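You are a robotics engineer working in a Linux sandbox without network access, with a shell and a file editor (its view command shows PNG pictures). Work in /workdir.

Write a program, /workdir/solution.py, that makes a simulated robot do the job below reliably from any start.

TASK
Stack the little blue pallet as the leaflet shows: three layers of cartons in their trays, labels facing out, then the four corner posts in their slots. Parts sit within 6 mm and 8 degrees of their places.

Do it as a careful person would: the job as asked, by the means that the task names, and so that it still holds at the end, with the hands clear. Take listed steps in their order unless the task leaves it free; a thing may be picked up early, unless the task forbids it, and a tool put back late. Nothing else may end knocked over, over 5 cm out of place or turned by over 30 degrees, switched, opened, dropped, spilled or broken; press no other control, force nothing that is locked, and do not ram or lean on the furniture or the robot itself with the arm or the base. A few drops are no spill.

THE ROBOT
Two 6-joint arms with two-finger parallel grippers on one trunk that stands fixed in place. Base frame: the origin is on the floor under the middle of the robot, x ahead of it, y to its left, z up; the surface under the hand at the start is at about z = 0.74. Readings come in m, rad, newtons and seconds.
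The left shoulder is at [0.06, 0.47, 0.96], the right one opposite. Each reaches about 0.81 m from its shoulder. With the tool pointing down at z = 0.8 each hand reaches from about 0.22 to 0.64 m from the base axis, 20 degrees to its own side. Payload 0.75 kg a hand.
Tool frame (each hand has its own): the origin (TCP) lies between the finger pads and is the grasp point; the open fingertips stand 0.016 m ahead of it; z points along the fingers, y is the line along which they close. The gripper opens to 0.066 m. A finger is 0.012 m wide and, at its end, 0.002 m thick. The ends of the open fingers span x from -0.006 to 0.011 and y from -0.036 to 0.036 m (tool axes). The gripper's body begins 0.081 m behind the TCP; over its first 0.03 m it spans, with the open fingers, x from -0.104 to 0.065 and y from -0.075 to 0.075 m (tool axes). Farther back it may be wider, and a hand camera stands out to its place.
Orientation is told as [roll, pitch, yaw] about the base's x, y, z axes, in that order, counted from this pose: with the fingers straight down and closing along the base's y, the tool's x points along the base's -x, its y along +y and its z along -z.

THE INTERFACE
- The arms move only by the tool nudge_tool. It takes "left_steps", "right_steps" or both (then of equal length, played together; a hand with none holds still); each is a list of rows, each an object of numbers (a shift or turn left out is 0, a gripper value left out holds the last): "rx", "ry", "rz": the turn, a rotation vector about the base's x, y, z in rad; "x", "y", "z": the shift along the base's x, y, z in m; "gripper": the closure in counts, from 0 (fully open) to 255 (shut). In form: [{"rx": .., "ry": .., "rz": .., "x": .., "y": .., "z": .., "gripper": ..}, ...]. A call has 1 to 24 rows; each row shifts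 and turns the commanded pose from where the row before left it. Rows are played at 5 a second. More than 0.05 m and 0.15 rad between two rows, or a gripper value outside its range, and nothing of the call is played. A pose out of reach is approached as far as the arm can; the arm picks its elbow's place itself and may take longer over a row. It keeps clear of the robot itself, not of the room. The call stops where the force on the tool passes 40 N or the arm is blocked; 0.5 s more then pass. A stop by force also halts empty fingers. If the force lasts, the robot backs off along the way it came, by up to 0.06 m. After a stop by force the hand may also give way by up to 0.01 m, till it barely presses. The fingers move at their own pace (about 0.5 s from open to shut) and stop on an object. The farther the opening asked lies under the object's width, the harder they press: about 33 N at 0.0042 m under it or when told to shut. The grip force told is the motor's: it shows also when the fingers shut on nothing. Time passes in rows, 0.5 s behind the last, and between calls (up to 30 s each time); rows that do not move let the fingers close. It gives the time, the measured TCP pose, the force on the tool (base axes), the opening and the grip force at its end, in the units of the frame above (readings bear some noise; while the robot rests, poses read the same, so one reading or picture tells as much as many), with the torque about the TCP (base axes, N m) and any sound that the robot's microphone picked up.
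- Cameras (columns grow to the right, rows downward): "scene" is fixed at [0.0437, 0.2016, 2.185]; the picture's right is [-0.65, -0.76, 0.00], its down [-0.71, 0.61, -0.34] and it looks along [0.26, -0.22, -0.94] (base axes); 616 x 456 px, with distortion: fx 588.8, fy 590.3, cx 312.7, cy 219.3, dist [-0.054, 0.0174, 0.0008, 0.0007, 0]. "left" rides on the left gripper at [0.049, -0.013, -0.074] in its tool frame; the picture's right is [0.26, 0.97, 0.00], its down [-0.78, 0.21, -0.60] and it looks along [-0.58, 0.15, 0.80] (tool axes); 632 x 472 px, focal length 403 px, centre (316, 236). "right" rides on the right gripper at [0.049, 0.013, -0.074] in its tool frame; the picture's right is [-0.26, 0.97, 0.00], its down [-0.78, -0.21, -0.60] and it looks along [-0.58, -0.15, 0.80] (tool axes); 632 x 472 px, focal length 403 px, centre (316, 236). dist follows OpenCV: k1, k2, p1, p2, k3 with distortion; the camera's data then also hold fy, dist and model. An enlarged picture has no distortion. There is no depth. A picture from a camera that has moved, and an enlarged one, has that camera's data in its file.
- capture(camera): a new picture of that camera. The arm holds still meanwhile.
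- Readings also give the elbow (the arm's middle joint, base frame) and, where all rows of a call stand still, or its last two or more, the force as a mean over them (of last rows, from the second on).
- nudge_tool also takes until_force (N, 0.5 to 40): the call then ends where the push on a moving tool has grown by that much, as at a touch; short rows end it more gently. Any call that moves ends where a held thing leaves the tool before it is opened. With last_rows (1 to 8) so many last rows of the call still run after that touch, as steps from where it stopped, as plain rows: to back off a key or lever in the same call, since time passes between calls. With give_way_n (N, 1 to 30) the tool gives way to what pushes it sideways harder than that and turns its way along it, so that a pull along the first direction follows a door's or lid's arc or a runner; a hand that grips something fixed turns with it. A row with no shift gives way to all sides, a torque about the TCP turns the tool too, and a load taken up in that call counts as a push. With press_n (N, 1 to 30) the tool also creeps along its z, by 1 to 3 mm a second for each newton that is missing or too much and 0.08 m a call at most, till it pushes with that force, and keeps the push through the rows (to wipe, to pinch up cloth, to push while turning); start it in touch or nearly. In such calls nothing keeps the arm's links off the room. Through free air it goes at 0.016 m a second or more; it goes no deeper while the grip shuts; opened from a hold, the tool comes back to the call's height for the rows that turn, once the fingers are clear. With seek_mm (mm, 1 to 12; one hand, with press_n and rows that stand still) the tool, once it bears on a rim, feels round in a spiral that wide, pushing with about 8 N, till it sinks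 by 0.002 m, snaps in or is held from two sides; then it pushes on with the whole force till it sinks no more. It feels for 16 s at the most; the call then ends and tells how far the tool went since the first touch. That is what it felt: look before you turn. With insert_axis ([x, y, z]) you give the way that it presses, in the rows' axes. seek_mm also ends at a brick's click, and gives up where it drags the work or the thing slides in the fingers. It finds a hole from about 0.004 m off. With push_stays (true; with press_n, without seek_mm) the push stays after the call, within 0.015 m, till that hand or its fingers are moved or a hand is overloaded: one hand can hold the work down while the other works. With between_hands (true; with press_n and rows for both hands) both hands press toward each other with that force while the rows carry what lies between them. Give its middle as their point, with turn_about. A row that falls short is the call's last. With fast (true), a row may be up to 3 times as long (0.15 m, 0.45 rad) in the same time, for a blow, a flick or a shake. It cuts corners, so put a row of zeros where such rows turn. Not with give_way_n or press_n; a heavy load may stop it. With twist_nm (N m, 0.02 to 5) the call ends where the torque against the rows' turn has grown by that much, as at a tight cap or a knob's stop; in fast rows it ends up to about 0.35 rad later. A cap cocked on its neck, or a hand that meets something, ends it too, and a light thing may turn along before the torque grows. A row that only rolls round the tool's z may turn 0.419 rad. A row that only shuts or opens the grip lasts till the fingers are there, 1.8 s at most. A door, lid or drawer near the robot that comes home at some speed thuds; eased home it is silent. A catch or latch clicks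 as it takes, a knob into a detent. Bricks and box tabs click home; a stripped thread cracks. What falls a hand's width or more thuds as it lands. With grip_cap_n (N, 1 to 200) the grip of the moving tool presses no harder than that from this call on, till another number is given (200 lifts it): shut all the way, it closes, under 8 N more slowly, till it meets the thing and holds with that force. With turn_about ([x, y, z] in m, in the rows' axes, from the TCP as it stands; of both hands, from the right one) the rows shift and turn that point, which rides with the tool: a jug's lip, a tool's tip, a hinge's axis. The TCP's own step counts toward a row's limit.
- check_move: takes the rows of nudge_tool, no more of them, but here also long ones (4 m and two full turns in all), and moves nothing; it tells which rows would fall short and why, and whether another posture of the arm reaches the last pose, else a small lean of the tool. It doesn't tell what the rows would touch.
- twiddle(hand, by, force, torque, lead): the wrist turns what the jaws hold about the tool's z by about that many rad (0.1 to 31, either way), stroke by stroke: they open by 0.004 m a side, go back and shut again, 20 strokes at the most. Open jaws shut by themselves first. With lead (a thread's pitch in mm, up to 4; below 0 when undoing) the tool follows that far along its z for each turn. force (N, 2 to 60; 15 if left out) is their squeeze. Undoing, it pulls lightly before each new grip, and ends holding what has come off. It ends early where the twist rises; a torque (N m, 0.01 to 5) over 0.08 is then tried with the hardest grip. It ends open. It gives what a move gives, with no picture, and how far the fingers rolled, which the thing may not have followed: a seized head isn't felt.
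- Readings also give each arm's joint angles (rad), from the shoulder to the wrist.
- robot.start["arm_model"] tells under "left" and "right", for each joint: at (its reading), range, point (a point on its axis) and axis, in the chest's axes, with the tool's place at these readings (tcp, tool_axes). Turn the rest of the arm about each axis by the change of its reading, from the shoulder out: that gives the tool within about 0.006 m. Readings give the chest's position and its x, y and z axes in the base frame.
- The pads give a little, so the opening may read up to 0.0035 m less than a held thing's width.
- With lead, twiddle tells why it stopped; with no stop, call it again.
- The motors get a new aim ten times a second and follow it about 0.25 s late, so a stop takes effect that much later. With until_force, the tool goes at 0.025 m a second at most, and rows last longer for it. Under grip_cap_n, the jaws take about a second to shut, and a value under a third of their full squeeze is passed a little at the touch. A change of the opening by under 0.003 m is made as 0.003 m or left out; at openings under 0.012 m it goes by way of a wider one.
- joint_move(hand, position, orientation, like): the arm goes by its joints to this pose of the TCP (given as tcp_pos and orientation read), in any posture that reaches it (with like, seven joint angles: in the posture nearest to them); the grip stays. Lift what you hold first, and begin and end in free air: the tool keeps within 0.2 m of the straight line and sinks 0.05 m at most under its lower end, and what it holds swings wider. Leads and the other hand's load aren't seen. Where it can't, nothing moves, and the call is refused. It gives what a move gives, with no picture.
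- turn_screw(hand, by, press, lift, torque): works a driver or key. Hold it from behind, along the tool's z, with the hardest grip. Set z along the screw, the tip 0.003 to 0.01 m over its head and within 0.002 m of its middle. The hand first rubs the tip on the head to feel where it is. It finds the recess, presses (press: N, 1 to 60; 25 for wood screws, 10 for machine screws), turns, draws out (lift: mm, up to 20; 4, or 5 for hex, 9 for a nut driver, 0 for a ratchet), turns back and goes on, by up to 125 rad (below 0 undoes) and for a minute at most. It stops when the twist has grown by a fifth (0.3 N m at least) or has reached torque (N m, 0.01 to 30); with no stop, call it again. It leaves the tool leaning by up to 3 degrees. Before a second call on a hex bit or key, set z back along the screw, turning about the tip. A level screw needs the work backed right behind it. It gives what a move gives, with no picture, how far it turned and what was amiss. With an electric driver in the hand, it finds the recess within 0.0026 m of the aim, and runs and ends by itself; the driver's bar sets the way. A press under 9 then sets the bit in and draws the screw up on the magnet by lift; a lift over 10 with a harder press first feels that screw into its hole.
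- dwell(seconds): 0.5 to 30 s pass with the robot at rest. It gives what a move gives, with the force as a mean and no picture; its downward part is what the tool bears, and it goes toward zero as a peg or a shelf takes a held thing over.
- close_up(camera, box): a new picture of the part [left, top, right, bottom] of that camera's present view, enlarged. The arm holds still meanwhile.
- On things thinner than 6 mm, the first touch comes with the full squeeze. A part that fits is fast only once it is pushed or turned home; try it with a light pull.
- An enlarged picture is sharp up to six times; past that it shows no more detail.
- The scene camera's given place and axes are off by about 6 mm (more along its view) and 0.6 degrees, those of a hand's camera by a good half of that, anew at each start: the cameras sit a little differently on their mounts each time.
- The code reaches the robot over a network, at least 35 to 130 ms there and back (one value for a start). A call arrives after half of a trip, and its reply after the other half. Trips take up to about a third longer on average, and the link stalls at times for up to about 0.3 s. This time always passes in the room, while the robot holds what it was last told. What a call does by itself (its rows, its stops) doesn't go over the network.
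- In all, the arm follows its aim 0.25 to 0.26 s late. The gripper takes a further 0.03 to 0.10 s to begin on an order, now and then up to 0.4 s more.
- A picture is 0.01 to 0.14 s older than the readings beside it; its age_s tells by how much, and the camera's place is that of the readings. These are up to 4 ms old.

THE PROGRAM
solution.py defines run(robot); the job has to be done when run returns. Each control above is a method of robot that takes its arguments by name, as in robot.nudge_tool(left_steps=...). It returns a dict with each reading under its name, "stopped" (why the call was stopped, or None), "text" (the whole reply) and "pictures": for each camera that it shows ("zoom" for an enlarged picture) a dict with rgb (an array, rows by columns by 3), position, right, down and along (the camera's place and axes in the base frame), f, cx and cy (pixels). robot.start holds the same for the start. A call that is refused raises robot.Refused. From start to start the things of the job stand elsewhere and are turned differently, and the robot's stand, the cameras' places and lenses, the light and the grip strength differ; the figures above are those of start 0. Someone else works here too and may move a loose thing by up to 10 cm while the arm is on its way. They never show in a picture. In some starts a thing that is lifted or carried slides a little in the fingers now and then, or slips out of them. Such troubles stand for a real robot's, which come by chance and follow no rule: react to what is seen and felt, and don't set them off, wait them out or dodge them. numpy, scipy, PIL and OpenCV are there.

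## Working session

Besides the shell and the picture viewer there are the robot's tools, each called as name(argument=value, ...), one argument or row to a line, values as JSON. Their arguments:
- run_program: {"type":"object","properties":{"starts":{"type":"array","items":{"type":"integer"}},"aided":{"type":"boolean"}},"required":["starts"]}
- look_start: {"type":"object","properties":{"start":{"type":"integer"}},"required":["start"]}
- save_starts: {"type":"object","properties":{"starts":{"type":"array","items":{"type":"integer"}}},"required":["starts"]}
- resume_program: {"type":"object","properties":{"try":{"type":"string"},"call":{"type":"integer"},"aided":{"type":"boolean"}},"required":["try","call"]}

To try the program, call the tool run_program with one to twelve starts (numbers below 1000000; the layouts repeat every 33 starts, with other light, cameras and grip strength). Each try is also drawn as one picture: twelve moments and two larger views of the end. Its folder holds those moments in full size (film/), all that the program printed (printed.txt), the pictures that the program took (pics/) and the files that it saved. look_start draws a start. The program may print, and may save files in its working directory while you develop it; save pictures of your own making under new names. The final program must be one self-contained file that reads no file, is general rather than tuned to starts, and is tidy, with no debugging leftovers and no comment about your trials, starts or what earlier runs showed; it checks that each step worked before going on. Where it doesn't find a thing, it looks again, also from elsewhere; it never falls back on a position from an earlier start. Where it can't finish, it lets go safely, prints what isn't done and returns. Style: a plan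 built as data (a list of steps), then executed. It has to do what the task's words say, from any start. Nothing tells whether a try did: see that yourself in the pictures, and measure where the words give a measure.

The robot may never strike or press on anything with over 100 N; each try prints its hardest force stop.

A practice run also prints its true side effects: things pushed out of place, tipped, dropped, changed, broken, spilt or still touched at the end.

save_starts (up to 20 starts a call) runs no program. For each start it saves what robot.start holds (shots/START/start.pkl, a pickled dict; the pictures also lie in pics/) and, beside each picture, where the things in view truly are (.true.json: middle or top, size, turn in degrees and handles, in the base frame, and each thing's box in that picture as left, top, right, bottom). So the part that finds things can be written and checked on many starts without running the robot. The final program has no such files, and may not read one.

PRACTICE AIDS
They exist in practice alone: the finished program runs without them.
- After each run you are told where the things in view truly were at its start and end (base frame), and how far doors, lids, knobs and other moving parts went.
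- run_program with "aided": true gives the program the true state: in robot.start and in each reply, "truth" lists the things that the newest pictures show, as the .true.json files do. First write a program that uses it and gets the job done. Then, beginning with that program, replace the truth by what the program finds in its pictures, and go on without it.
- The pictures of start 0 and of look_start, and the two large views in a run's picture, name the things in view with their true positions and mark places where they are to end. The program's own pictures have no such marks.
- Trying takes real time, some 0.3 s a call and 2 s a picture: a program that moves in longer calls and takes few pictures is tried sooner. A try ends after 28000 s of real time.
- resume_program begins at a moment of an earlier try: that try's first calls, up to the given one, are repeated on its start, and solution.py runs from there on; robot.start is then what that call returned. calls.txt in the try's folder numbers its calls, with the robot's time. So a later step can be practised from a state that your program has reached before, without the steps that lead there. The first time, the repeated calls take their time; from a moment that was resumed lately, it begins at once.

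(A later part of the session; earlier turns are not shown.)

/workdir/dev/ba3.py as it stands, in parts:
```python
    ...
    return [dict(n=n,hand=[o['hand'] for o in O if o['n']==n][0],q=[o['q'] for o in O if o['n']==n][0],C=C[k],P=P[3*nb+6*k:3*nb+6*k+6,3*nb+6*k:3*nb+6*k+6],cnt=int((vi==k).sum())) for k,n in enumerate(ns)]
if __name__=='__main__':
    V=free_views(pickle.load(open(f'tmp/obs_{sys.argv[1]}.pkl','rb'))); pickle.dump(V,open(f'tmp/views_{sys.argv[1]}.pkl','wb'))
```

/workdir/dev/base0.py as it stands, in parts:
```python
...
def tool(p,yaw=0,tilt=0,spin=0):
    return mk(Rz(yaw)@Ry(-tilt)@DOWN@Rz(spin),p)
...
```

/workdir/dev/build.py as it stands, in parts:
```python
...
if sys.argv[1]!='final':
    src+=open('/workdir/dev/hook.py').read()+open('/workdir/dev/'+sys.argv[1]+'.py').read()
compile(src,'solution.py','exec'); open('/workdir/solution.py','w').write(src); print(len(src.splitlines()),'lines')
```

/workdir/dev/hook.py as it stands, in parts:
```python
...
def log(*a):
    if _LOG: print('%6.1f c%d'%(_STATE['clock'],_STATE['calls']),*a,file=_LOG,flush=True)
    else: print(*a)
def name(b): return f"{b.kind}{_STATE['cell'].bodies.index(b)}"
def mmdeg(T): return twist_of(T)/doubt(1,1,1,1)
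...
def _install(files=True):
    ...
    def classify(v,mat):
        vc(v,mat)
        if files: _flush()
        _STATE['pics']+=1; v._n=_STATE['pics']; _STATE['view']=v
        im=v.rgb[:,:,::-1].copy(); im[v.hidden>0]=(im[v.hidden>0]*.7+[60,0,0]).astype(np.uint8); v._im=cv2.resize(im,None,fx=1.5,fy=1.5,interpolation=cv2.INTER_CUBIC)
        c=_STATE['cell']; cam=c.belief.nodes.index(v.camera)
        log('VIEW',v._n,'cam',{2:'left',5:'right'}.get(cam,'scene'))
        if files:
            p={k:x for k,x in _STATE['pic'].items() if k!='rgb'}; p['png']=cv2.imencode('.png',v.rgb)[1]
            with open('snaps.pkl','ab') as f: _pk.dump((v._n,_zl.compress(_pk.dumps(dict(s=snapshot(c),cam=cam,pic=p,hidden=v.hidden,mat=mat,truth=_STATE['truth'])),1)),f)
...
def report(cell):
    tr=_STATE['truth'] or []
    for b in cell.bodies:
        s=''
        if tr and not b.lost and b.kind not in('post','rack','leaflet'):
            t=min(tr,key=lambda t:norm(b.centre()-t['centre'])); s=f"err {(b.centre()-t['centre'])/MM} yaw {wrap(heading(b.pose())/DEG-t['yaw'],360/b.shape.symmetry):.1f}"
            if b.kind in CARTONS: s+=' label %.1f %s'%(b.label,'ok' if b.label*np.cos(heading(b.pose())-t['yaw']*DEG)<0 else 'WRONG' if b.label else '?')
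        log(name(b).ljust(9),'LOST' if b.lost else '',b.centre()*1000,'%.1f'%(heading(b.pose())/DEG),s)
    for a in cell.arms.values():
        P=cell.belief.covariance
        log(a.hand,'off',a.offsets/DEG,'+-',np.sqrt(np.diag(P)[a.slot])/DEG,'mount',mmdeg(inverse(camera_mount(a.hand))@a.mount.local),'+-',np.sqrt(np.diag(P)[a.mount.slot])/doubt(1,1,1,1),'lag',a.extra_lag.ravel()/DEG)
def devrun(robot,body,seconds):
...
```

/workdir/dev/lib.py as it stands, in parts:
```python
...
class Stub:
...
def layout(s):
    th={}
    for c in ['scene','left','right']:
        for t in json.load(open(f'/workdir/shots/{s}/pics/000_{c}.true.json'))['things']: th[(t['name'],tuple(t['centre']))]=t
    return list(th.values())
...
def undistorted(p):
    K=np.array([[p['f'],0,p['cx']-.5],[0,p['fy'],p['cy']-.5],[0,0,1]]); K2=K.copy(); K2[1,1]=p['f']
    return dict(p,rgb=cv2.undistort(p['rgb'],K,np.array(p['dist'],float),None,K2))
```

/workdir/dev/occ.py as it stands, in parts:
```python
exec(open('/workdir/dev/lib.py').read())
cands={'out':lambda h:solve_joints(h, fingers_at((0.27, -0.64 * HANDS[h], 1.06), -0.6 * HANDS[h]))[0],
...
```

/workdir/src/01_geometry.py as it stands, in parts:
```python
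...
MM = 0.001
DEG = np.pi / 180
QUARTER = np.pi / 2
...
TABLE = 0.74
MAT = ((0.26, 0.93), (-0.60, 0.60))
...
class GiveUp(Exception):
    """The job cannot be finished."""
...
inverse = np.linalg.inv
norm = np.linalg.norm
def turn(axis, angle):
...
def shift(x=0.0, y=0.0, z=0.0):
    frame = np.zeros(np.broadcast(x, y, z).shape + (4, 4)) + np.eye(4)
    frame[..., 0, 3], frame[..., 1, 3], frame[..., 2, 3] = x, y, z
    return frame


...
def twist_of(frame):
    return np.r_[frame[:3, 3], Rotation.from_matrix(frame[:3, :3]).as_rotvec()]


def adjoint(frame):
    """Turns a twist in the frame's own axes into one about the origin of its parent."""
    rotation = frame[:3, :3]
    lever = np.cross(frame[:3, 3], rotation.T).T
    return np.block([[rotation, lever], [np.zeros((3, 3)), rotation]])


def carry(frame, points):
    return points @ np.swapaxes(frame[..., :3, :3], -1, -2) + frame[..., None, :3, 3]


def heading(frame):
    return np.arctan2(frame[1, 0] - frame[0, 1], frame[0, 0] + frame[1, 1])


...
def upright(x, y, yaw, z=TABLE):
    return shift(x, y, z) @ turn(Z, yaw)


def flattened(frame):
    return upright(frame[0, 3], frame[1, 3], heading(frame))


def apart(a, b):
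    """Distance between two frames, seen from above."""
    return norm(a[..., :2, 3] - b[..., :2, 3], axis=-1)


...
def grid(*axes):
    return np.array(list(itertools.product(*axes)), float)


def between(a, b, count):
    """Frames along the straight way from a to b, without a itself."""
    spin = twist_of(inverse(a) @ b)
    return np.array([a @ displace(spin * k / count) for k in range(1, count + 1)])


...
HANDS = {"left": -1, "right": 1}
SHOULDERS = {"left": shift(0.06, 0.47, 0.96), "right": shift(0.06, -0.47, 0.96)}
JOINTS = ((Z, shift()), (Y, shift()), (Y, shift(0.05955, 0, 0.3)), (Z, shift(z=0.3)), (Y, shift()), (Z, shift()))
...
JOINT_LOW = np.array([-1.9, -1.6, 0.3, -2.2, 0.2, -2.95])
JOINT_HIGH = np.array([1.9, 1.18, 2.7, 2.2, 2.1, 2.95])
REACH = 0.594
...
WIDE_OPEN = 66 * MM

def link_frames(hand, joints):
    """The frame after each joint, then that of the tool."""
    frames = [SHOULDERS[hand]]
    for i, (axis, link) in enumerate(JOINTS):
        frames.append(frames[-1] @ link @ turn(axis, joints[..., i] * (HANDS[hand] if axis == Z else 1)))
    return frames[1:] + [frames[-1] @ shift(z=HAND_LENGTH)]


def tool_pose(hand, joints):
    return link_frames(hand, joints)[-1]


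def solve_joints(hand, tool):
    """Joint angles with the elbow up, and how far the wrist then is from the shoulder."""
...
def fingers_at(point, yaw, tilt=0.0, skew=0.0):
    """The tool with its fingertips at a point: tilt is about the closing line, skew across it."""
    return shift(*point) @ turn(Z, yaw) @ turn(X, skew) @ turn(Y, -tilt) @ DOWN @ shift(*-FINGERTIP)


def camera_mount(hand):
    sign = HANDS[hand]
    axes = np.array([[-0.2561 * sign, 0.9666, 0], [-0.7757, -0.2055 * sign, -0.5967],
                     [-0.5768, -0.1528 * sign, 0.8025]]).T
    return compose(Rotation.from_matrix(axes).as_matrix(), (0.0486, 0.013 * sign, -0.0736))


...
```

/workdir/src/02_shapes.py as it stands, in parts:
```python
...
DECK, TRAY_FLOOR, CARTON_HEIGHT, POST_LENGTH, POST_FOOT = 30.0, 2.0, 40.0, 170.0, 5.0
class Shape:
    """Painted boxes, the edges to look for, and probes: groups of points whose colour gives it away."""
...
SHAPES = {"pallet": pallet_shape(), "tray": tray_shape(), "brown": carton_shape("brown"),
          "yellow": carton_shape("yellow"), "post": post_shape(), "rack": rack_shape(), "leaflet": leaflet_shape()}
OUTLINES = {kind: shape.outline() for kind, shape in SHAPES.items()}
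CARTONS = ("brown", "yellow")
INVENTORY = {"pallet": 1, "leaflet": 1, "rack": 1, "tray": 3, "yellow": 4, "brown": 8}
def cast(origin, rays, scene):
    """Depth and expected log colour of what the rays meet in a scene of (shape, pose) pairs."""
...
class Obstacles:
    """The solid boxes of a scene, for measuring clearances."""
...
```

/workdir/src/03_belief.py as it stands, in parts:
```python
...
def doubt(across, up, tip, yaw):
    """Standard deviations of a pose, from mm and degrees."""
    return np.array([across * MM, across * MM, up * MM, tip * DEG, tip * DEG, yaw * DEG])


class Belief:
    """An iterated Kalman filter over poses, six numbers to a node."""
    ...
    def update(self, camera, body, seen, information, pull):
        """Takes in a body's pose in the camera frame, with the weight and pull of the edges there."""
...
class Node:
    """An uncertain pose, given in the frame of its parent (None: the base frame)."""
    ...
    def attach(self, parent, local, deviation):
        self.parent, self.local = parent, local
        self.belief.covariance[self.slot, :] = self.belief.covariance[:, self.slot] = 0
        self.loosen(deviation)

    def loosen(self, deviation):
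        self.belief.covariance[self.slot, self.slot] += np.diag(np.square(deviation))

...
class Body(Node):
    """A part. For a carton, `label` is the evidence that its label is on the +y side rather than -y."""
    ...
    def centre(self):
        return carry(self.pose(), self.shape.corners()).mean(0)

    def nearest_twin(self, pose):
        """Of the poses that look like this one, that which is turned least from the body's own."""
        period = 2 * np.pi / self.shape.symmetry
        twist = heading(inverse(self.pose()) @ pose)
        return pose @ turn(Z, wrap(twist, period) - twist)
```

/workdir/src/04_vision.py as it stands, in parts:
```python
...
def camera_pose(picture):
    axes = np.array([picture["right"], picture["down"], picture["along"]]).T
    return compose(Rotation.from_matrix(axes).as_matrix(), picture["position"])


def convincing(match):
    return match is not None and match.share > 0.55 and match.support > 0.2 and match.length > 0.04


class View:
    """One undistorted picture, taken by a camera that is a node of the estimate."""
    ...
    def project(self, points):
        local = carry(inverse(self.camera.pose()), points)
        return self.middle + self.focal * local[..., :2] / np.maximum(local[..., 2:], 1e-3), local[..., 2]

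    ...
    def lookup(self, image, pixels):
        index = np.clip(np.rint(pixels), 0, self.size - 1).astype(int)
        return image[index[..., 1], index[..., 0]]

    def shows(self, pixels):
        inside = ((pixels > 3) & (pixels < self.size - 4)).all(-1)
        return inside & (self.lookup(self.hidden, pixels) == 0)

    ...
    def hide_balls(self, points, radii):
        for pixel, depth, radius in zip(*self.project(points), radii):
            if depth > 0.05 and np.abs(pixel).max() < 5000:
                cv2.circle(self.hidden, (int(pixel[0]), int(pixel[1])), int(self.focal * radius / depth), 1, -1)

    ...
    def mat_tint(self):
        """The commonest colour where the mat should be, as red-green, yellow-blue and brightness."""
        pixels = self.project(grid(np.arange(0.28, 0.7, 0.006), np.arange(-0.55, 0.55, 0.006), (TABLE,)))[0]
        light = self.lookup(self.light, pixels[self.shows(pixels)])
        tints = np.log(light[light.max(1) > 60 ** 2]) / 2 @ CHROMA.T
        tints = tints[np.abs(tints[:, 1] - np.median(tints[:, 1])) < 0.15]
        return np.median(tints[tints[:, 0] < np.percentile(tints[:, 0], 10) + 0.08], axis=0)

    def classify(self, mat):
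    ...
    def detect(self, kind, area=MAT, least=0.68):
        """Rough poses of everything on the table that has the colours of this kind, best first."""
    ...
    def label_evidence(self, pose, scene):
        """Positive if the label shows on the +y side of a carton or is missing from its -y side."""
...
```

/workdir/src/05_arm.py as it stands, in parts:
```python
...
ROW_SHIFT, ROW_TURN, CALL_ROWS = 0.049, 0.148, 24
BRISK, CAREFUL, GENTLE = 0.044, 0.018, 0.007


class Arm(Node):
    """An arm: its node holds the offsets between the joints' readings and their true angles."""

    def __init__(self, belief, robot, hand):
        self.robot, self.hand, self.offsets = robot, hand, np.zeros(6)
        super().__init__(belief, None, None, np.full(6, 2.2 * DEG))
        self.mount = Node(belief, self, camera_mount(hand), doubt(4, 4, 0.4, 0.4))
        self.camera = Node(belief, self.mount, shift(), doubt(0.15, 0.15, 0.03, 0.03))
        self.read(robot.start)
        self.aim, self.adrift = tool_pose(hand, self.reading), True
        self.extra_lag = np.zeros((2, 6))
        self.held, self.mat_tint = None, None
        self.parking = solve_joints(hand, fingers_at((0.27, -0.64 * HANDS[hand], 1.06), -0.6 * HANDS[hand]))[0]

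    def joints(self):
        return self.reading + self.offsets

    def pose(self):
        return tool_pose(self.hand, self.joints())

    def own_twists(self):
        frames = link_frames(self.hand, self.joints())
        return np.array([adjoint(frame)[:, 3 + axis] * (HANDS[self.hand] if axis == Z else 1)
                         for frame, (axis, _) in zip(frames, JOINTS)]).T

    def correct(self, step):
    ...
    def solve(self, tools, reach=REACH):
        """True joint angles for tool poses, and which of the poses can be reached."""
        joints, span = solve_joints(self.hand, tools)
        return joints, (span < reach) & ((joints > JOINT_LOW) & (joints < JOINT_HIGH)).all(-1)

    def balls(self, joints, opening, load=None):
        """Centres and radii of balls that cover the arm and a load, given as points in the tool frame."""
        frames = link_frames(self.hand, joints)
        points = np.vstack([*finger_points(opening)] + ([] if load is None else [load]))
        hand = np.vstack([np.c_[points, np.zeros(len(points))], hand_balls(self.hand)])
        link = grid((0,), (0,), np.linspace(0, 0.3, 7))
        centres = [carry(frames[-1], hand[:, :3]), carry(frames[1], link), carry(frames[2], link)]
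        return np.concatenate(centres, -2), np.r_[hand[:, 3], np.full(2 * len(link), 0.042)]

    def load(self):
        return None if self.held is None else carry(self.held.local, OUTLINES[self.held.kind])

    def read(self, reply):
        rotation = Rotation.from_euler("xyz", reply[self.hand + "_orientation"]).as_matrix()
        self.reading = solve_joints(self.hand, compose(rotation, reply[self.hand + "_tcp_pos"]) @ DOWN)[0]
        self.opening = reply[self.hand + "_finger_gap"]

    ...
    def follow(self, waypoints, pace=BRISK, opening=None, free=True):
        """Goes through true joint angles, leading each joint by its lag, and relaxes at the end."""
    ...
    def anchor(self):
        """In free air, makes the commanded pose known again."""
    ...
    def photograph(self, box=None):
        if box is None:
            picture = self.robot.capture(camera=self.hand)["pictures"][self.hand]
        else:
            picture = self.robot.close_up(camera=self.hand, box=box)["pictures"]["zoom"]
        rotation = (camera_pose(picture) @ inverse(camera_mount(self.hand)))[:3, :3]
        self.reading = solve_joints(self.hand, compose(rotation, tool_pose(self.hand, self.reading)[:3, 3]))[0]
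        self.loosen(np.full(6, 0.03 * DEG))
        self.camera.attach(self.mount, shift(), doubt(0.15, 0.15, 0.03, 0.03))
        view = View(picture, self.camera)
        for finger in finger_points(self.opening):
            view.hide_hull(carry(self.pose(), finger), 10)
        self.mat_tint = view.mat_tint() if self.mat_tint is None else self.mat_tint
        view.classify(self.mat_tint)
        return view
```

View /workdir/tmp/t.png

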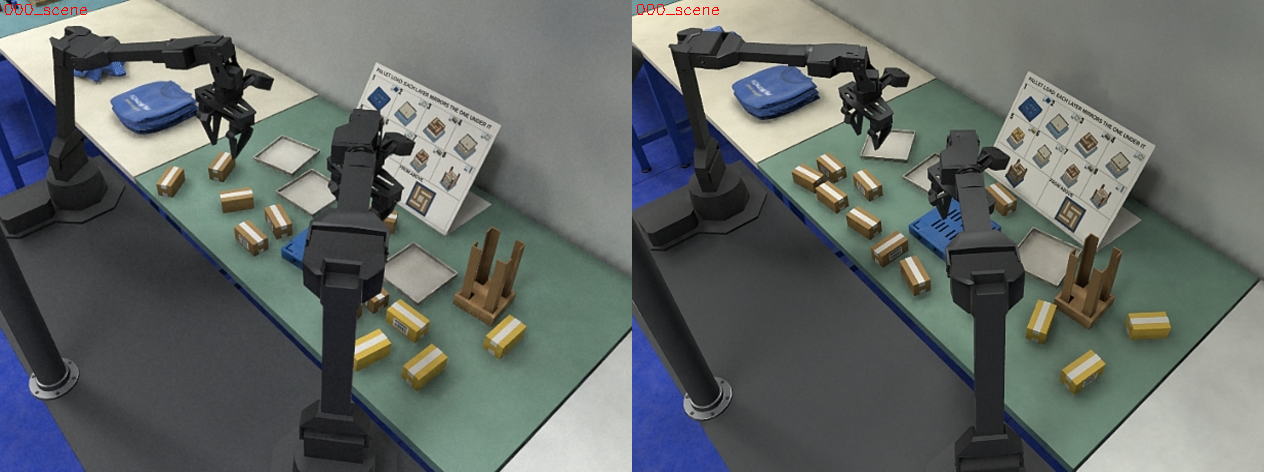

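```bash
cd /workdir && cp -r src tmp/src_v1 && python - <<'EOF'
s=open('src/05_arm.py').read()
s=s.replace('''    """An arm: its node holds the offsets between the joints' readings and their true angles."""''','''    """An arm: its node holds the offsets between the joints' readings and their true angles.

    Its parent is the true place of the shoulder; the camera's mount and what it holds are its children.
    """''')
s=s.replace('''        super().__init__(belief, None, None, np.full(6, 2.2 * DEG))
''','''        shoulder = Node(belief, None, SHOULDERS[hand], doubt(5, 3, 0.35, 0.2))
        super().__init__(belief, shoulder, None, np.full(6, 2.2 * DEG))
''')
s=s.replace('''        self.parking = solve_joints(hand, fingers_at((0.27, -0.64 * HANDS[hand], 1.06), -0.6 * HANDS[hand]))[0]
''','')
s=s.replace('''    def pose(self):
        return tool_pose(self.hand, self.joints())

    def own_twists(self):
        frames = link_frames(self.hand, self.joints())
        return np.array([adjoint(frame)[:, 3 + axis] * (HANDS[self.hand] if axis == Z else 1)
                         for frame, (axis, _) in zip(frames, JOINTS)]).T
''','''    def frames(self, joints):
        return link_frames(self.hand, joints, self.parent.local)

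    def pose(self):
        return self.frames(self.joints())[-1]

    def own_twists(self):
        return np.array([adjoint(frame)[:, 3 + axis] * (HANDS[self.hand] if axis == Z else 1)
                         for frame, (axis, _) in zip(self.frames(self.joints()), JOINTS)]).T
''')
s=s.replace('''        joints, span = solve_joints(self.hand, tools)
''','''        joints, span = solve_joints(self.hand, SHOULDERS[self.hand] @ inverse(self.parent.local) @ tools)
''')
s=s.replace('''        frames = link_frames(self.hand, joints)
        points = np.vstack''','''        frames = self.frames(joints)
        points = np.vstack''')
s=s.replace('''BRISK, CAREFUL, GENTLE = 0.044, 0.018, 0.007
''','''BRISK, CAREFUL, GENTLE = 0.044, 0.018, 0.007
PARKED = np.array([-0.68, -0.27, 1.81, 0, 1.61, 0])
DRAWN_IN = np.array([0.7, -1.0, 2.4, 0, 1.4, 0])
''')
s=s.replace("self.loosen(np.full(6, 0.03 * DEG))","self.loosen(np.full(6, 0.02 * DEG))")
open('src/05_arm.py','w').write(s)
s=open('src/01_geometry.py').read()
s=s.replace('''def link_frames(hand, joints):
    """The frame after each joint, then that of the tool."""
    frames = [SHOULDERS[hand]]
''','''def link_frames(hand, joints, shoulder=None):
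    """The frame after each joint, then that of the tool."""
    frames = [SHOULDERS[hand] if shoulder is None else shoulder]
''')
open('src/01_geometry.py','w').write(s)
s=open('dev/hook.py').read()
s=s.replace("{2:'left',5:'right'}","{3:'left',7:'right'}")
s=s.replace("log(a.hand,'off',a.offsets/DEG,'+-',np.sqrt(np.diag(P)[a.slot])/DEG,'mount',mmdeg(inverse(camera_mount(a.hand))@a.mount.local),'+-',np.sqrt(np.diag(P)[a.mount.slot])/doubt(1,1,1,1),'lag',a.extra_lag.ravel()/DEG)",
"log(a.hand,'off',a.offsets/DEG,'base',mmdeg(inverse(SHOULDERS[a.hand])@a.parent.local),'mount',mmdeg(inverse(camera_mount(a.hand))@a.mount.local),'lag',a.extra_lag.ravel()/DEG)")
open('dev/hook.py','w').write(s)
EOF
grep -n "" runs/013_start7/calls.txt | sed -n '10,16p' | cut -c1-200; python - <<'EOF'
import pickle
d=pickle.load(open('/workdir/shots/0/start.pkl','rb')); print(list(d.keys()))
EOF
```

```text
10:10 22.7 s capture
11:11 25.9 s nudge_tool
12:12 25.9 s capture
13:13 29.4 s nudge_tool
14:14 29.4 s capture
15:15 34.4 s nudge_tool
16:16 34.4 s capture
['stopped', 'text', 'clock', 'left_tcp_pos', 'left_orientation', 'left_force', 'left_wrist_torque', 'left_finger_gap', 'left_grip_force', 'left_joint angles', 'left_elbow', 'right_tcp_pos', 'right_orientation', 'right_force', 'right_wrist_torque', 'right_finger_gap', 'right_grip_force', 'right_joint angles', 'right_elbow', 'chest position', 'chest axes', 'pictures', 'arm_model']
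```

```bash
cd /workdir && cat > src/06_cell.py <<'EOF'


# ---------------------------------------------------------------- the cell: what is where, and how to get there

ON_TABLE = doubt(2, 0.3, 0.15, 2)
ANYWHERE = doubt(60, 0.3, 0.15, 20)
DISTURBED = doubt(4, 0.3, 0.3, 4)
LABEL_SURE = 1.0
RISES = np.array([[0, -1, 0, 0, 0.8, 0], [0, -1, 0, 0, 0, 0], [0, -1, 0.8, 0, 0.2, 0]])


def post_seat(corner, inset):
    return turn(Z, corner * QUARTER) @ shift(inset * MM, inset * MM, POST_FOOT * MM)


def around(body, radius=0.14):
    return [(middle - radius, middle + radius) for middle in body.centre()[:2]]


class Cell:
    """The arms, the cameras and the parts, with the means to look at them and travel among them."""

    def __init__(self, robot):
        self.robot, self.belief = robot, Belief()
        self.arms = {hand: Arm(self.belief, robot, hand) for hand in HANDS}
        self.scene_picture, self.mat_tint = robot.start["pictures"]["scene"], None
        self.overhead = Node(self.belief, None, camera_pose(self.scene_picture), doubt(7, 14, 0.7, 0.7))
        self.bodies = [Body(self.belief, kind, None, shift(), ANYWHERE)
                       for kind, count in INVENTORY.items() for _ in range(count)]
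        for body in self.bodies:
            body.lost = True
        self.pallet, self.leaflet, self.rack = self.bodies[:3]
        self.bodies += [Body(self.belief, "post", self.rack, post_seat(k, 41), doubt(1.2, 0.7, 1, 4)) for k in range(4)]

    def present(self, without=()):
        return [body for body in self.bodies
                if not body.lost and not getattr(body.parent, "lost", False) and body not in without]

    def missing(self):
        return [body for body in self.bodies if body.lost]

    def load(self):
        return [body for body in self.present() if body.parent is self.pallet]

    def scene(self, without=()):
        return [(body.shape, body.pose()) for body in self.present(without)]

    def obstacles(self, without=(), extra=()):
        return Obstacles(self.scene([*without, *(arm.held for arm in self.arms.values())]) + list(extra))

    # Seeing

    def match(self, view, body, guess=None, max_reach=60):
        spread = self.belief.spread(view.camera, body) + np.diag(doubt(0.2, 0.2, 0.15, 0.15) ** 2)
        return view.match(body.shape, body.pose(), spread, self.scene([body]), guess, max_reach)

    def accept(self, view, body, match):
        seen = inverse(view.camera.pose()) @ match.pose
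        if match.surprise > 30:
            body.loosen(np.abs(twist_of(inverse(body.pose()) @ match.pose)) * [1, 1, 0.3, 0.3, 0.3, 1])
        temper = inverse(np.eye(6) + match.information @ np.diag(doubt(0.12, 0.15, 0.12, 0.08) ** 2))
        self.belief.update(view.camera, body, seen, temper @ match.information, temper @ match.pull)
        body.misses = 0

    def measure(self, view, body, guess=None, max_reach=60):
        """Corrects the estimate by one body; False if it is plainly not there, None if that can't be told."""
        match = self.match(view, body, guess, max_reach)
        if convincing(match):
            self.accept(view, body, match)
            return True
        return False if match is not None and match.length > 0.15 and match.share < 0.4 else None

    def guesses(self, view, kind, area, ignored=(), least=0.68):
        """Rough poses of things of a kind on the table that no known body accounts for."""
        others = [other for other in self.present(ignored) if other.parent is None]
        return [guess for guess in view.detect(kind, area, least)
                if all(apart(guess, other.pose()) > 0.042 + 0.03 * (other.kind not in CARTONS) for other in others)]

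    def confirm(self, view, body):
        """Measures a body that matters now, allowing for a poorly known camera or a small push."""
        if self.measure(view, body, max_reach=90):
            return True
        if body.parent is None:
            guesses = self.guesses(view, body.kind, around(body, 0.07), [body], 0.5)
            if guesses and self.measure(view, body, body.nearest_twin(guesses[0])):
                return True
        body.loosen(DISTURBED)
        return bool(self.measure(view, body, max_reach=90))

    def study(self, view, done=()):
        """Measures everything else that the picture shows, and reads the labels in it."""
        eye, measured = view.camera.pose()[:3, 3], list(done)
        for body in sorted(self.present(done), key=lambda b: (b is not self.pallet, norm(b.centre() - eye))):
            pixels, depth = view.project(carry(body.pose(), OUTLINES[body.kind]))
            if np.mean(view.shows(pixels) & (depth > 0)) > 0.2 and not isinstance(body.parent, Arm):
                outcome = self.measure(view, body, max_reach=16)
                measured += [body] * bool(outcome)
                body.misses += outcome is False
                body.lost = body.misses > 1 and body.parent is None and body.kind in ("tray", *CARTONS)
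        for body in measured:
            if body.kind in CARTONS:
                body.label += view.label_evidence(body.pose(), self.scene())
        self.discover(view)

    def discover(self, view):
        """Looks for whatever is lost."""
        for kind in INVENTORY:
            lost = [body for body in self.missing() if body.kind == kind]
            for guess in self.guesses(view, kind, MAT) if lost else []:
                body = min(lost, key=lambda b: apart(b.pose(), guess), default=None)
                if body is not None and self.adopt(view, body, guess):
                    lost.remove(body)

    def adopt(self, view, body, guess):
        """Tries a rough pose for a lost body and keeps it if the edges agree."""
        last, best = body.pose(), None
        quarters = (0, 1) if body is self.pallet and not any(b.parent is body for b in self.bodies) else (0,)
        guesses = [body.nearest_twin(guess) @ turn(Z, k * QUARTER) for k in quarters]
        body.lost = False
        for guess in guesses:
            body.attach(None, guess, ANYWHERE)
            match = self.match(view, body, guess, 90)
            if convincing(match) and match.share > 0.62 and (best is None or match.share > best.share):
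                best = match
        body.attach(None, last if best is None else flattened(best.pose), ANYWHERE)
        if best is None:
            body.lost = True
        else:
            self.accept(view, body, best)
            body.label = view.label_evidence(body.pose(), self.scene()) if body.kind in CARTONS else 0.0
        return not body.lost

    def overhead_view(self, area):
        whole = View(self.scene_picture, self.overhead)
        pixels = whole.project(grid(*area, (TABLE, TABLE + 0.1)))[0]
        box = np.r_[np.clip(pixels.min(0), 0, whole.size - 40), np.clip(pixels.max(0), 40, whole.size)]
        view = View(self.robot.close_up(camera="scene", box=box.astype(int).tolist())["pictures"]["zoom"], self.overhead)
        for arm in self.arms.values():
            centres, radii = arm.balls(arm.joints(), arm.opening)
            view.hide_balls(centres, radii + 0.018)
        self.mat_tint = view.mat_tint() if self.mat_tint is None else self.mat_tint
        view.classify(self.mat_tint)
        return view

    def look(self, arm, body=None):
        """Takes a picture with a hand's camera; tells whether a body is where it was thought to be."""
        view = arm.photograph()
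        found = body is not None and self.confirm(view, body)
        self.study(view, [body] * found)
        return found

    # Travelling

    def clearance(self, arm, joints, obstacles):
        return obstacles.clearance(*arm.balls(joints, arm.opening, arm.load()))

    def route(self, arm, goal):
        """The lowest way, straight in the joints but for a rise at either end, that keeps clear of everything."""
        obstacles, start = self.obstacles(), arm.joints()
        wanted = min(0.025, 0.8 * self.clearance(arm, np.array([start, goal]), obstacles).min())
        ends = []
        for end in (start, goal):
            ends.append([(0, end, 1.0)])
            for lift, (k, rise) in itertools.product((0.1, 0.2, 0.35, 0.55), enumerate(RISES)):
                via = np.clip(end + lift * rise, JOINT_LOW, JOINT_HIGH)
                room = self.clearance(arm, np.linspace(end, via, 7), obstacles).min()
                ends[-1] += [(lift + 0.15 * k, via, room - wanted)] * int(room > wanted)
        best = -np.inf, None
        for first, last in sorted(itertools.product(*ends), key=lambda pair: pair[0][0] + pair[1][0])[:120]:
            room = self.clearance(arm, np.linspace(first[1], last[1], 30), obstacles)
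            margin = min(room.min() - wanted, room[4:-4].min() - min(0.025, 2 * wanted))
            best = max(best, (margin, [first[1], last[1], goal]), key=lambda pair: pair[0])
            if margin >= 0:
                break
        return best[1]

    def travel(self, arm, goal, opening=None):
        for other in self.arms.values():
            if other is not arm:
                self.park(other)
        self.drive(arm, goal, opening)

    def drive(self, arm, goal, opening=None):
        arm.follow(self.route(arm, goal), BRISK, opening)
        if arm.adrift and arm.held is None and arm.pose()[Z, 3] > 0.97:
            arm.anchor()

    def park(self, arm, posture=PARKED):
        if np.abs(arm.joints() - posture).max() > 0.15:
            self.drive(arm, posture)

    def viewpoint(self, arm, point, distance, sides=None):
        """Joint angles from which a point shows between the fingers, if possible from one of some directions."""
        sight = np.array([-0.4, -0.11 * HANDS[arm.hand], 0.91])
        tools = np.array([fingers_at((0, 0, 0), *angles) for angles in
                          grid(np.arange(0, 360, 20), (-40, -20, 0, 20, 40), (-25, 0, 25)) * DEG])
        lines = tools[:, :3, :3] @ sight
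        tools[:, :3, 3] = point - distance * lines - tools[:, :3, :3] @ arm.mount.local[:3, 3]
        joints, reached = arm.solve(tools)
        astray = np.arccos(np.clip((-lines @ np.transpose([(0, 0, 1)] if sides is None else sides)).max(1), -1, 1))
        cost = astray + 0.2 * np.abs(joints - arm.joints()).max(1) + 0.3 * np.arccos(np.clip(-tools[:, 2, 2], -1, 1))
        obstacles, scene = self.obstacles(), self.scene([arm.held])
        for k in [k for k in np.argsort(cost) if reached[k]]:
            free = cast(point - distance * lines[k], lines[k][None], scene)[0][0] > distance - 0.045
            if free and self.clearance(arm, joints[k], obstacles) > 0.035:
                return joints[k]
        return None

    def face(self, arm, point, distance, sides=None):
        """Brings a hand's camera to look at a point; tells whether there was a way."""
        for stretch in (1, 1.3, 1.7, 2.2):
            joints = self.viewpoint(arm, point, distance * stretch, sides)
            if joints is not None:
                self.travel(arm, joints, None if arm.held else WIDE_OPEN)
                return True
        return False

    def inspect(self, arm, body, distance=0.24, sides=None):
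        return self.face(arm, body.centre(), distance, sides) and self.look(arm, body)

    def nearer_arm(self, body):
        return self.arms["left" if body.centre()[Y] > 0 else "right"]

    # Taking stock

    def survey_from_above(self):
        for posture in (PARKED, DRAWN_IN):
            for arm in self.arms.values():
                self.park(arm, posture)
            for area in (((0.22, 1.0), (-0.66, 0.66)), ((0.24, 0.84), (-0.3, 0.3)),
                         ((0.24, 0.84), (-0.68, -0.08)), ((0.24, 0.84), (0.08, 0.68))):
                self.study(self.overhead_view(area))
            if not self.missing():
                break

    def sweep(self):
        """Looks over the whole mat with the hands' cameras for as long as something is lost."""
        for distance, y, x in grid((0.4, 0.28), (-0.08, -0.3, -0.52, 0.1, 0.3, 0.5), (0.38, 0.62)):
            arm = self.arms["left" if y > 0 else "right"]
            if self.missing() and self.face(arm, np.array([x, y, TABLE]), distance):
                self.look(arm)

    def search(self):
        """Looks for what is lost: near its last place, then from above, then all over."""
        for body in self.missing():
            arm = self.nearer_arm(body)
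            if body.lost and self.face(arm, np.r_[body.centre()[:2], TABLE + 0.02], 0.33):
                self.look(arm)
        if self.missing():
            self.survey_from_above()
            self.sweep()

    def calibrate(self, arm):
        """Learns an arm's errors from several views of the pallet and of the larger things on its side."""
        marks = [body for body in self.present() if body.kind in ("pallet", "tray", "rack")
                 and (body is self.pallet or self.nearer_arm(body) is arm)]
        marks.sort(key=lambda body: body is self.rack)
        if not any(self.inspect(arm, body, 0.38) for body in marks):
            return False
        for k, body in enumerate(marks + marks[:1]):
            bearing = (2.2 * k + 1.6) * HANDS[arm.hand]
            self.inspect(arm, body, 0.28, [(0.5 * np.cos(bearing), 0.5 * np.sin(bearing), 0.87)])
        return True

    def read_label(self, carton):
        for distance, up in ((0.22, 0.7), (0.3, 0.8), (0.2, 0.55)):
            if abs(carton.label) >= LABEL_SURE or carton.lost:
                break
            across = np.sqrt(1 - up ** 2) * carton.pose()[:3, Y]
            self.inspect(self.nearer_arm(carton), carton, distance, [across + [0, 0, up], -across + [0, 0, up]])
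        return abs(carton.label) >= LABEL_SURE
EOF
cat > src/07_planner.py <<'EOF'


# ---------------------------------------------------------------- choosing hand, grasp and place

Grasp = namedtuple("Grasp", "tool square cost rough")
Handling = namedtuple("Handling", "grasps width opening hover")
Move = namedtuple("Move", "cost arm body grasp target")


def carton_grasps():
    """Across the width. Rough ones are not square to the faces and only serve to fetch a far carton."""
    grasps = []
    for yaw, along, tilt in grid((0, 180), (0, -8, 8, -16, 16, -25, 25), (0, -12, 12, -24, 24, -36, 36, -50, 50)):
        point, cost = np.array([along, 0, 19 + abs(tilt) / 25]) * MM, abs(along) / 25 + (tilt / 24) ** 2
        square = fingers_at(point, yaw * DEG, tilt * DEG)
        grasps.append(Grasp(square, square, cost, False))
        if tilt in (0, 24, 36, 50) and abs(along) in (0, 25):
            for twist, skew in grid((0, -14, 14, -26, 26), (0, -12, 12, -22, 22))[1:]:
                tool = fingers_at(point, (yaw + twist) * DEG, tilt * DEG, skew * DEG)
                grasps.append(Grasp(tool, square, cost + 4 + (twist / 14) ** 2 + (skew / 10) ** 2, True))
    return grasps


def tray_grasps():
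    grasps = []
    for side, yaw, along, tilt in grid(range(4), (0, 180), (0, -25, 25, -48, 48), (0, -12, 12, -24, 24, -36, 36, -48, 48)):
        tool = turn(Z, side * QUARTER) @ fingers_at(np.array([along, 69.25, 5.5 + abs(tilt) / 18]) * MM, yaw * DEG, tilt * DEG)
        grasps.append(Grasp(tool, tool, abs(along) / 30 + (tilt / 24) ** 2, False))
    return grasps


def post_grasps():
    """By the top of a leg, with the camera beyond the corner so that it sees the foot."""
    grasps = []
    for tilt in (0, -8, -16, -24, -32, -40):
        for point, yaw in (((-13.5, -1.5), 180), ((-1.5, -13.5), -90)):
            tool = fingers_at(np.r_[point, POST_LENGTH - 12] * MM, yaw * DEG, tilt * DEG)
            grasps.append(Grasp(tool, tool, (tilt / 12) ** 2, False))
    return grasps


HANDLING = {"tray": Handling(tray_grasps(), 2.5 * MM, 20 * MM, 40 * MM),
            "post": Handling(post_grasps(), 3 * MM, 15 * MM, 35 * MM),
            **dict.fromkeys(CARTONS, Handling(carton_grasps(), 44 * MM, 57 * MM, 52 * MM))}
TOWER = Shape(4)
TOWER.box((-77, -77, 0), (77, 77, POST_FOOT + POST_LENGTH), "wood")


def opening_for(body, grasp):
    return WIDE_OPEN if grasp.rough else HANDLING[body.kind].opening


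class Planner:
    """Finds moves: a hand and a grasp that suit both where a part is and where it is to go."""

    def __init__(self, cell):
        self.cell, self.builder = cell, cell.arms["right"]
        self.way = []

    def costs(self, arm, body, pose, grasps, extra=()):
        """How awkward each grasp is with the body at a pose: infinite if out of reach or obstructed."""
        tools = pose @ np.array([grasp.tool for grasp in grasps])
        joints, reached = arm.solve(shift(z=HANDLING[body.kind].hover * np.array([[0], [0.3], [1]])) @ tools)
        costs = np.full(len(grasps), np.inf)
        own, others = Obstacles([(body.shape, pose)]), self.cell.obstacles([body], extra)
        for rough in (False, True):
            chosen = np.nonzero(reached.all(0) & [grasp.rough == rough for grasp in grasps])[0]
            if len(chosen):
                centres, radii = arm.balls(joints[:, chosen], opening_for(body, grasps[chosen[0]]))
                bulky = radii + 0.006 * (radii > 0)
                room = others.clearance(centres, bulky, 0.02).min(0)
                fits = (room > 1.5 * MM) & (own.clearance(centres, bulky, 0.005).min(0) > 1 * MM)
                stretch = np.clip(1 - joints[:, chosen, 2].min(0) / 0.8, 0, 1)
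                costs[chosen] = np.where(fits, 2 * np.exp(-np.maximum(room, 0) / 0.004) + 2 * stretch, np.inf)
        return costs

    def pick_ups(self, arm, body, rough, extra=()):
        """The grasps by which an arm can take a body where it is, with their costs, best first."""
        grasps = [grasp for grasp in HANDLING[body.kind].grasps if rough or not grasp.rough]
        costs = self.costs(arm, body, body.pose(), grasps, extra) + [grasp.cost for grasp in grasps]
        return [(costs[k], grasps[k]) for k in np.argsort(costs) if np.isfinite(costs[k])]

    def best_move(self, arm, body, pick_ups, targets, extra=()):
        moves = []
        for target in targets if pick_ups else []:
            costs = self.costs(arm, body, target, [grasp for _, grasp in pick_ups], extra)
            costs += [cost for cost, _ in pick_ups]
            moves.append(Move(costs.min(), arm, body, pick_ups[costs.argmin()][1], target))
        return cheapest(moves)

    def direct(self, body, targets):
        """The best move straight to one of some equivalent poses, or None."""
        return cheapest([self.best_move(arm, body, self.pick_ups(arm, body, False), targets)
                         for arm in self.cell.arms.values()])

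    def reserved(self):
        """What the pallet will sweep on its way to the working place, and the stack that will stand there."""
        return [(SHAPES["pallet"], pose) for pose in self.way] + [(TOWER, (self.way or [self.cell.pallet.pose()])[-1])]

    def free_spots(self, body):
        """Poses on the table with room round them, those that the building arm reaches well coming first."""
        yaws = np.arange(0, 360, 30) * DEG
        spots = upright(*grid(np.arange(0.305, 0.68, 0.025), np.arange(-0.58, 0.56, 0.025), yaws).T)
        outline = OUTLINES[body.kind]
        points = carry(spots, outline[outline[:, Z] == 0] + [0, 0, 0.01])
        room = Obstacles(self.cell.scene([body]) + self.reserved(), table=False).clearance(points, limit=0.04)
        beyond = np.abs(apart(spots, SHOULDERS[self.builder.hand]) - 0.43) - 0.12
        cost = 25 * np.maximum(beyond, 0) + 2 * apart(spots, body.pose()) + 40 * (0.04 - room)
        usable = (room > 0.018) & (points[..., X].min(1) > MAT[X][0] + 0.008) & (apart(spots, body.pose()) > 0.02)
        return spots[usable], cost[usable]

    def stop_over(self, body, targets=(), holder=None):
        """The best move to a free spot from which the body can be taken on, or None."""
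        spots, costs = self.free_spots(body)
        arms = self.cell.arms.values() if holder is None else [holder]
        plain = [grasp for grasp in HANDLING[body.kind].grasps if grasp.cost < 1.4]
        moves = []
        for arm in arms:
            if holder is None:
                pick_ups = self.pick_ups(arm, body, True)[:6]
            else:
                pick_ups = [(0, Grasp(inverse(body.local), inverse(body.local), 0, False))]
            if not pick_ups:
                continue
            pick_ups = [(cost, grasp._replace(tool=grasp.square), grasp) for cost, grasp in pick_ups]
            tools = spots[:, None] @ np.array([square.tool for _, square, _ in pick_ups])
            reached = arm.solve(shift(z=HANDLING[body.kind].hover) @ tools, REACH - 0.004)[1].any(1)
            found = 0
            for k in [k for k in np.argsort(costs) if reached[k]][:150]:
                there = self.costs(arm, body, spots[k], [square for _, square, _ in pick_ups])
                there += [cost for cost, _, _ in pick_ups]
                if np.isfinite(there.min()):
                    onward = self.onward_cost(body, spots[k], plain, targets)
                    moves.append(Move(there.min() + costs[k] + onward, arm, body, pick_ups[there.argmin()][2], spots[k]))
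                    found += 1 if onward < 10 else 0.15
                if found >= 6:
                    break
        return cheapest(moves)

    def onward_cost(self, body, spot, grasps, targets):
        """How hard it will be to take a body on from a spot, even beside the finished stack."""
        tower = self.reserved()[-1:]
        costs = self.costs(self.builder, body, spot, grasps, tower) + [grasp.cost for grasp in grasps]
        if len(targets) and np.isfinite(costs.min()):
            costs = costs + np.min([self.costs(self.builder, body, target, grasps) for target in targets], 0)
        if np.isfinite(costs.min()):
            return min(costs.min(), 9)
        return 10 + min(self.costs(self.cell.arms["left"], body, spot, grasps, tower).min(), 10)

    def blockers(self, way):
        """The loose things that the pallet would come near on a way, or None if a fixture is among them."""
        swept = Obstacles([(SHAPES["pallet"], pose) for pose in way], table=False)
        goal = Obstacles([(SHAPES["pallet"], way[-1])], table=False)
        near = []
        for body in self.cell.present([self.cell.pallet]):
            points = carry(body.pose(), OUTLINES[body.kind]) * [1, 1, 0] + [0, 0, TABLE + 0.01]
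            if body in (self.cell.rack, self.cell.leaflet):
                if swept.clearance(points) < 0.015 or goal.clearance(points, limit=0.1) < 0.08:
                    return None
            elif body.parent is None and (swept.clearance(points) < 0.008 or goal.clearance(points) < 0.018):
                near.append(body)
        return near

    def choose_way(self):
        """Picks a working place well within the building arm's reach, and the way there."""
        start, shoulder, options = self.cell.pallet.pose(), SHOULDERS[self.builder.hand], []
        x0, y0, yaw = start[X, 3], start[Y, 3], heading(start)
        for x, y in grid(np.arange(0.37, 0.54, 0.02), np.arange(-0.3, -0.08, 0.02)):
            goal = upright(x, y, yaw)
            radius = apart(goal, shoulder)
            for via in (goal, upright(x, y0, yaw), upright(x0, y, yaw)) if 0.43 < radius < 0.5 else ():
                way = [*between(start, via, 4), *between(via, goal, 4)]
                near = self.blockers(way)
                if near is not None:
                    length = apart(start, via) + apart(via, goal)
                    options.append((len(near) + sum(body.kind == "tray" for body in near) + 6 * length
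                                    + 30 * max(0, radius - 0.475) + 0.5 * (via is not goal), way))
        if not options:
            raise GiveUp("there is no room for the pallet within reach")
        self.way = min(options, key=lambda option: option[0])[1]


def cheapest(moves):
    return min((move for move in moves if move is not None and np.isfinite(move.cost)),
               key=lambda move: move.cost, default=None)
EOF
python - <<'EOF'
s=open('/workdir/src/01_geometry.py').read()
print('upright' in s)
EOF
cat > dev/sim.py <<'EOF'
# offline: plan a whole job on true layouts, without the robot
exec(open('/workdir/dev/lib.py').read())
racks=pickle.load(open('/workdir/tmp/racks.pkl','rb'))
def true_cell(s):
    cell=Cell(Stub(s)); _STATE['cell']=cell
    L={}
    for t in layout(s): L[(t['name'],round(t['centre'][0],2),round(t['centre'][1],2))]=t
    v=View(undistorted(cell.scene_picture),cell.overhead); v.classify(v.mat_tint())
    C=[t for t in L.values() if 'carton' in t['name']]
    ys=[]
    for t in C:
        P=carry(upright(*t['centre'][:2],t['yaw']*DEG),grid((-30,0,30),(-15,15),(40,))*MM); tt=np.median(v.lookup(v.tints,v.project(P)[0]),0); ys.append(tt[1] if tt[1]>.25 else .5+(t['centre'][1]<-.3)*.2)
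    yel=set(np.argsort([t['centre'][1] for t in C])[:4])
    for t in L.values():
        kind='pallet' if 'pallet' in t['name'] else 'tray' if 'tray' in t['name'] else 'yellow' if C.index(t) in yel else 'brown'
        b=[b for b in cell.missing() if b.kind==kind]
        if not b: print('extra',t); continue
        b=b[0]; b.lost=False; b.local=upright(*t['centre'][:2],t['yaw']*DEG); b.label=-3
    for b,k in((cell.rack,'rack'),(cell.leaflet,'leaflet')):
        b.local=flattened(racks[s][k]); b.lost=False
    return cell
def tag(m): 
    g=m.grasp; return f"{m.arm.hand[0]}{name(m.body)[0]}{name(m.body)[-2:].lstrip('wny')}({m.cost:.0f}{'R' if g.rough else ''})"
if __name__=='__main__':
  for s in eval(sys.argv[1]):
    t0=time.time(); cell=true_cell(s); P=Planner(cell); P.choose_way(); out=[f'{s}: lost{len(cell.missing())} {P.way[-1][:2,3]}']; n=0
    for _ in range(12):
        B=P.blockers(P.way)
        if not B: break
        m=cheapest([P.stop_over(b) for b in B[:3]])
        if m is None: out.append('STUCK'); break
        out.append(tag(m)); m.body.local=m.target; n+=1
    cell.pallet.local=P.way[-1]; P.way=[]; out.append('|')
    for kind,local in [(k,l) for layer,c in enumerate(('brown','yellow','brown')) for k,l in [('tray',shift(z=(30+42*layer)*MM))]+[(c,turn(Z,q*QUARTER*(1 if c=='brown' else -1))@shift((23 if c=='brown' else -23)*MM,43*MM,(32+42*layer)*MM)) for q in(0,3,2,1)]]+[('post',post_seat(k,76)) for k in range(4)]:
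        T=cell.pallet.pose()@local
        tg=lambda b:[T@turn(Z,k*QUARTER) for k in range(4)] if kind=='tray' else [T] if kind=='post' else [T@turn(Z,np.pi)]
        for _ in range(4):
            B=sorted([b for b in cell.present() if b.kind==kind and b.parent is not cell.pallet],key=lambda b:apart(b.pose(),cell.pallet.pose()))
            M=[P.direct(b,tg(b)) for b in B]; m=cheapest([m._replace(cost=m.cost+8*apart(m.body.pose(),cell.pallet.pose())) for m in M if m])
            n+=1
            if m: out.append(tag(m)); m.body.parent=cell.pallet; m.body.local=inverse(cell.pallet.pose())@m.target; break
            m=cheapest([P.stop_over(b,tg(b)) for b in B[:2]]) if kind!='post' else None
            if m is None: out.append('STUCK'+kind); break
            out.append('~'+tag(m)); m.body.local=m.target
        else: out.append('LOOP'+kind)
    print(' '.join(out),'n',n,'t%.0f'%(time.time()-t0),flush=True)
EOF
OMP_NUM_THREADS=1 timeout 500 python dev/sim.py "[0,7,12]"
```

```text
True
0: lost0 [ 0.37 -0.1 ] rb11(0) rb10(1) rb15(1) | rt4(3) rb11(2) rb10(3) lb17(2) rb15(5) lt3(4) ry8(2) ry9(2) ry7(3) STUCKyellow lt5(6) lb14(6) ~lb16(2) rb16(2) lb13(5) ~lb12(3) rb12(3) rp19(4) rp20(5) STUCKpost rp21(12) n 24 t32
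7: lost0 [ 0.37 -0.1 ] rb10(1) | rt4(3) rb13(2) rb10(4) lb17(2) lb16(4) lt3(4) ry7(2) ry9(3) ry8(4) ry6(4) lt5(6) lb14(9) ~lb15(3) rb15(2) lb12(5) lb11(7) rp19(3) rp20(4) rp18(5) STUCKpost n 21 t19
12: lost0 [ 0.37 -0.12] rb10(1) rb16(1) | rt4(3) rb13(2) rb10(4) rb16(4) ~lb17(2) rb17(3) lt3(5) ry9(2) ry8(3) ry7(3) ry6(5) lt5(7) lb14(4) ~lb15(1) rb15(2) ~lb12(2) rb12(2) ~lb11(3) rb11(3) rp19(3) rp20(4) rp18(8) STUCKpost n 25 t36
```

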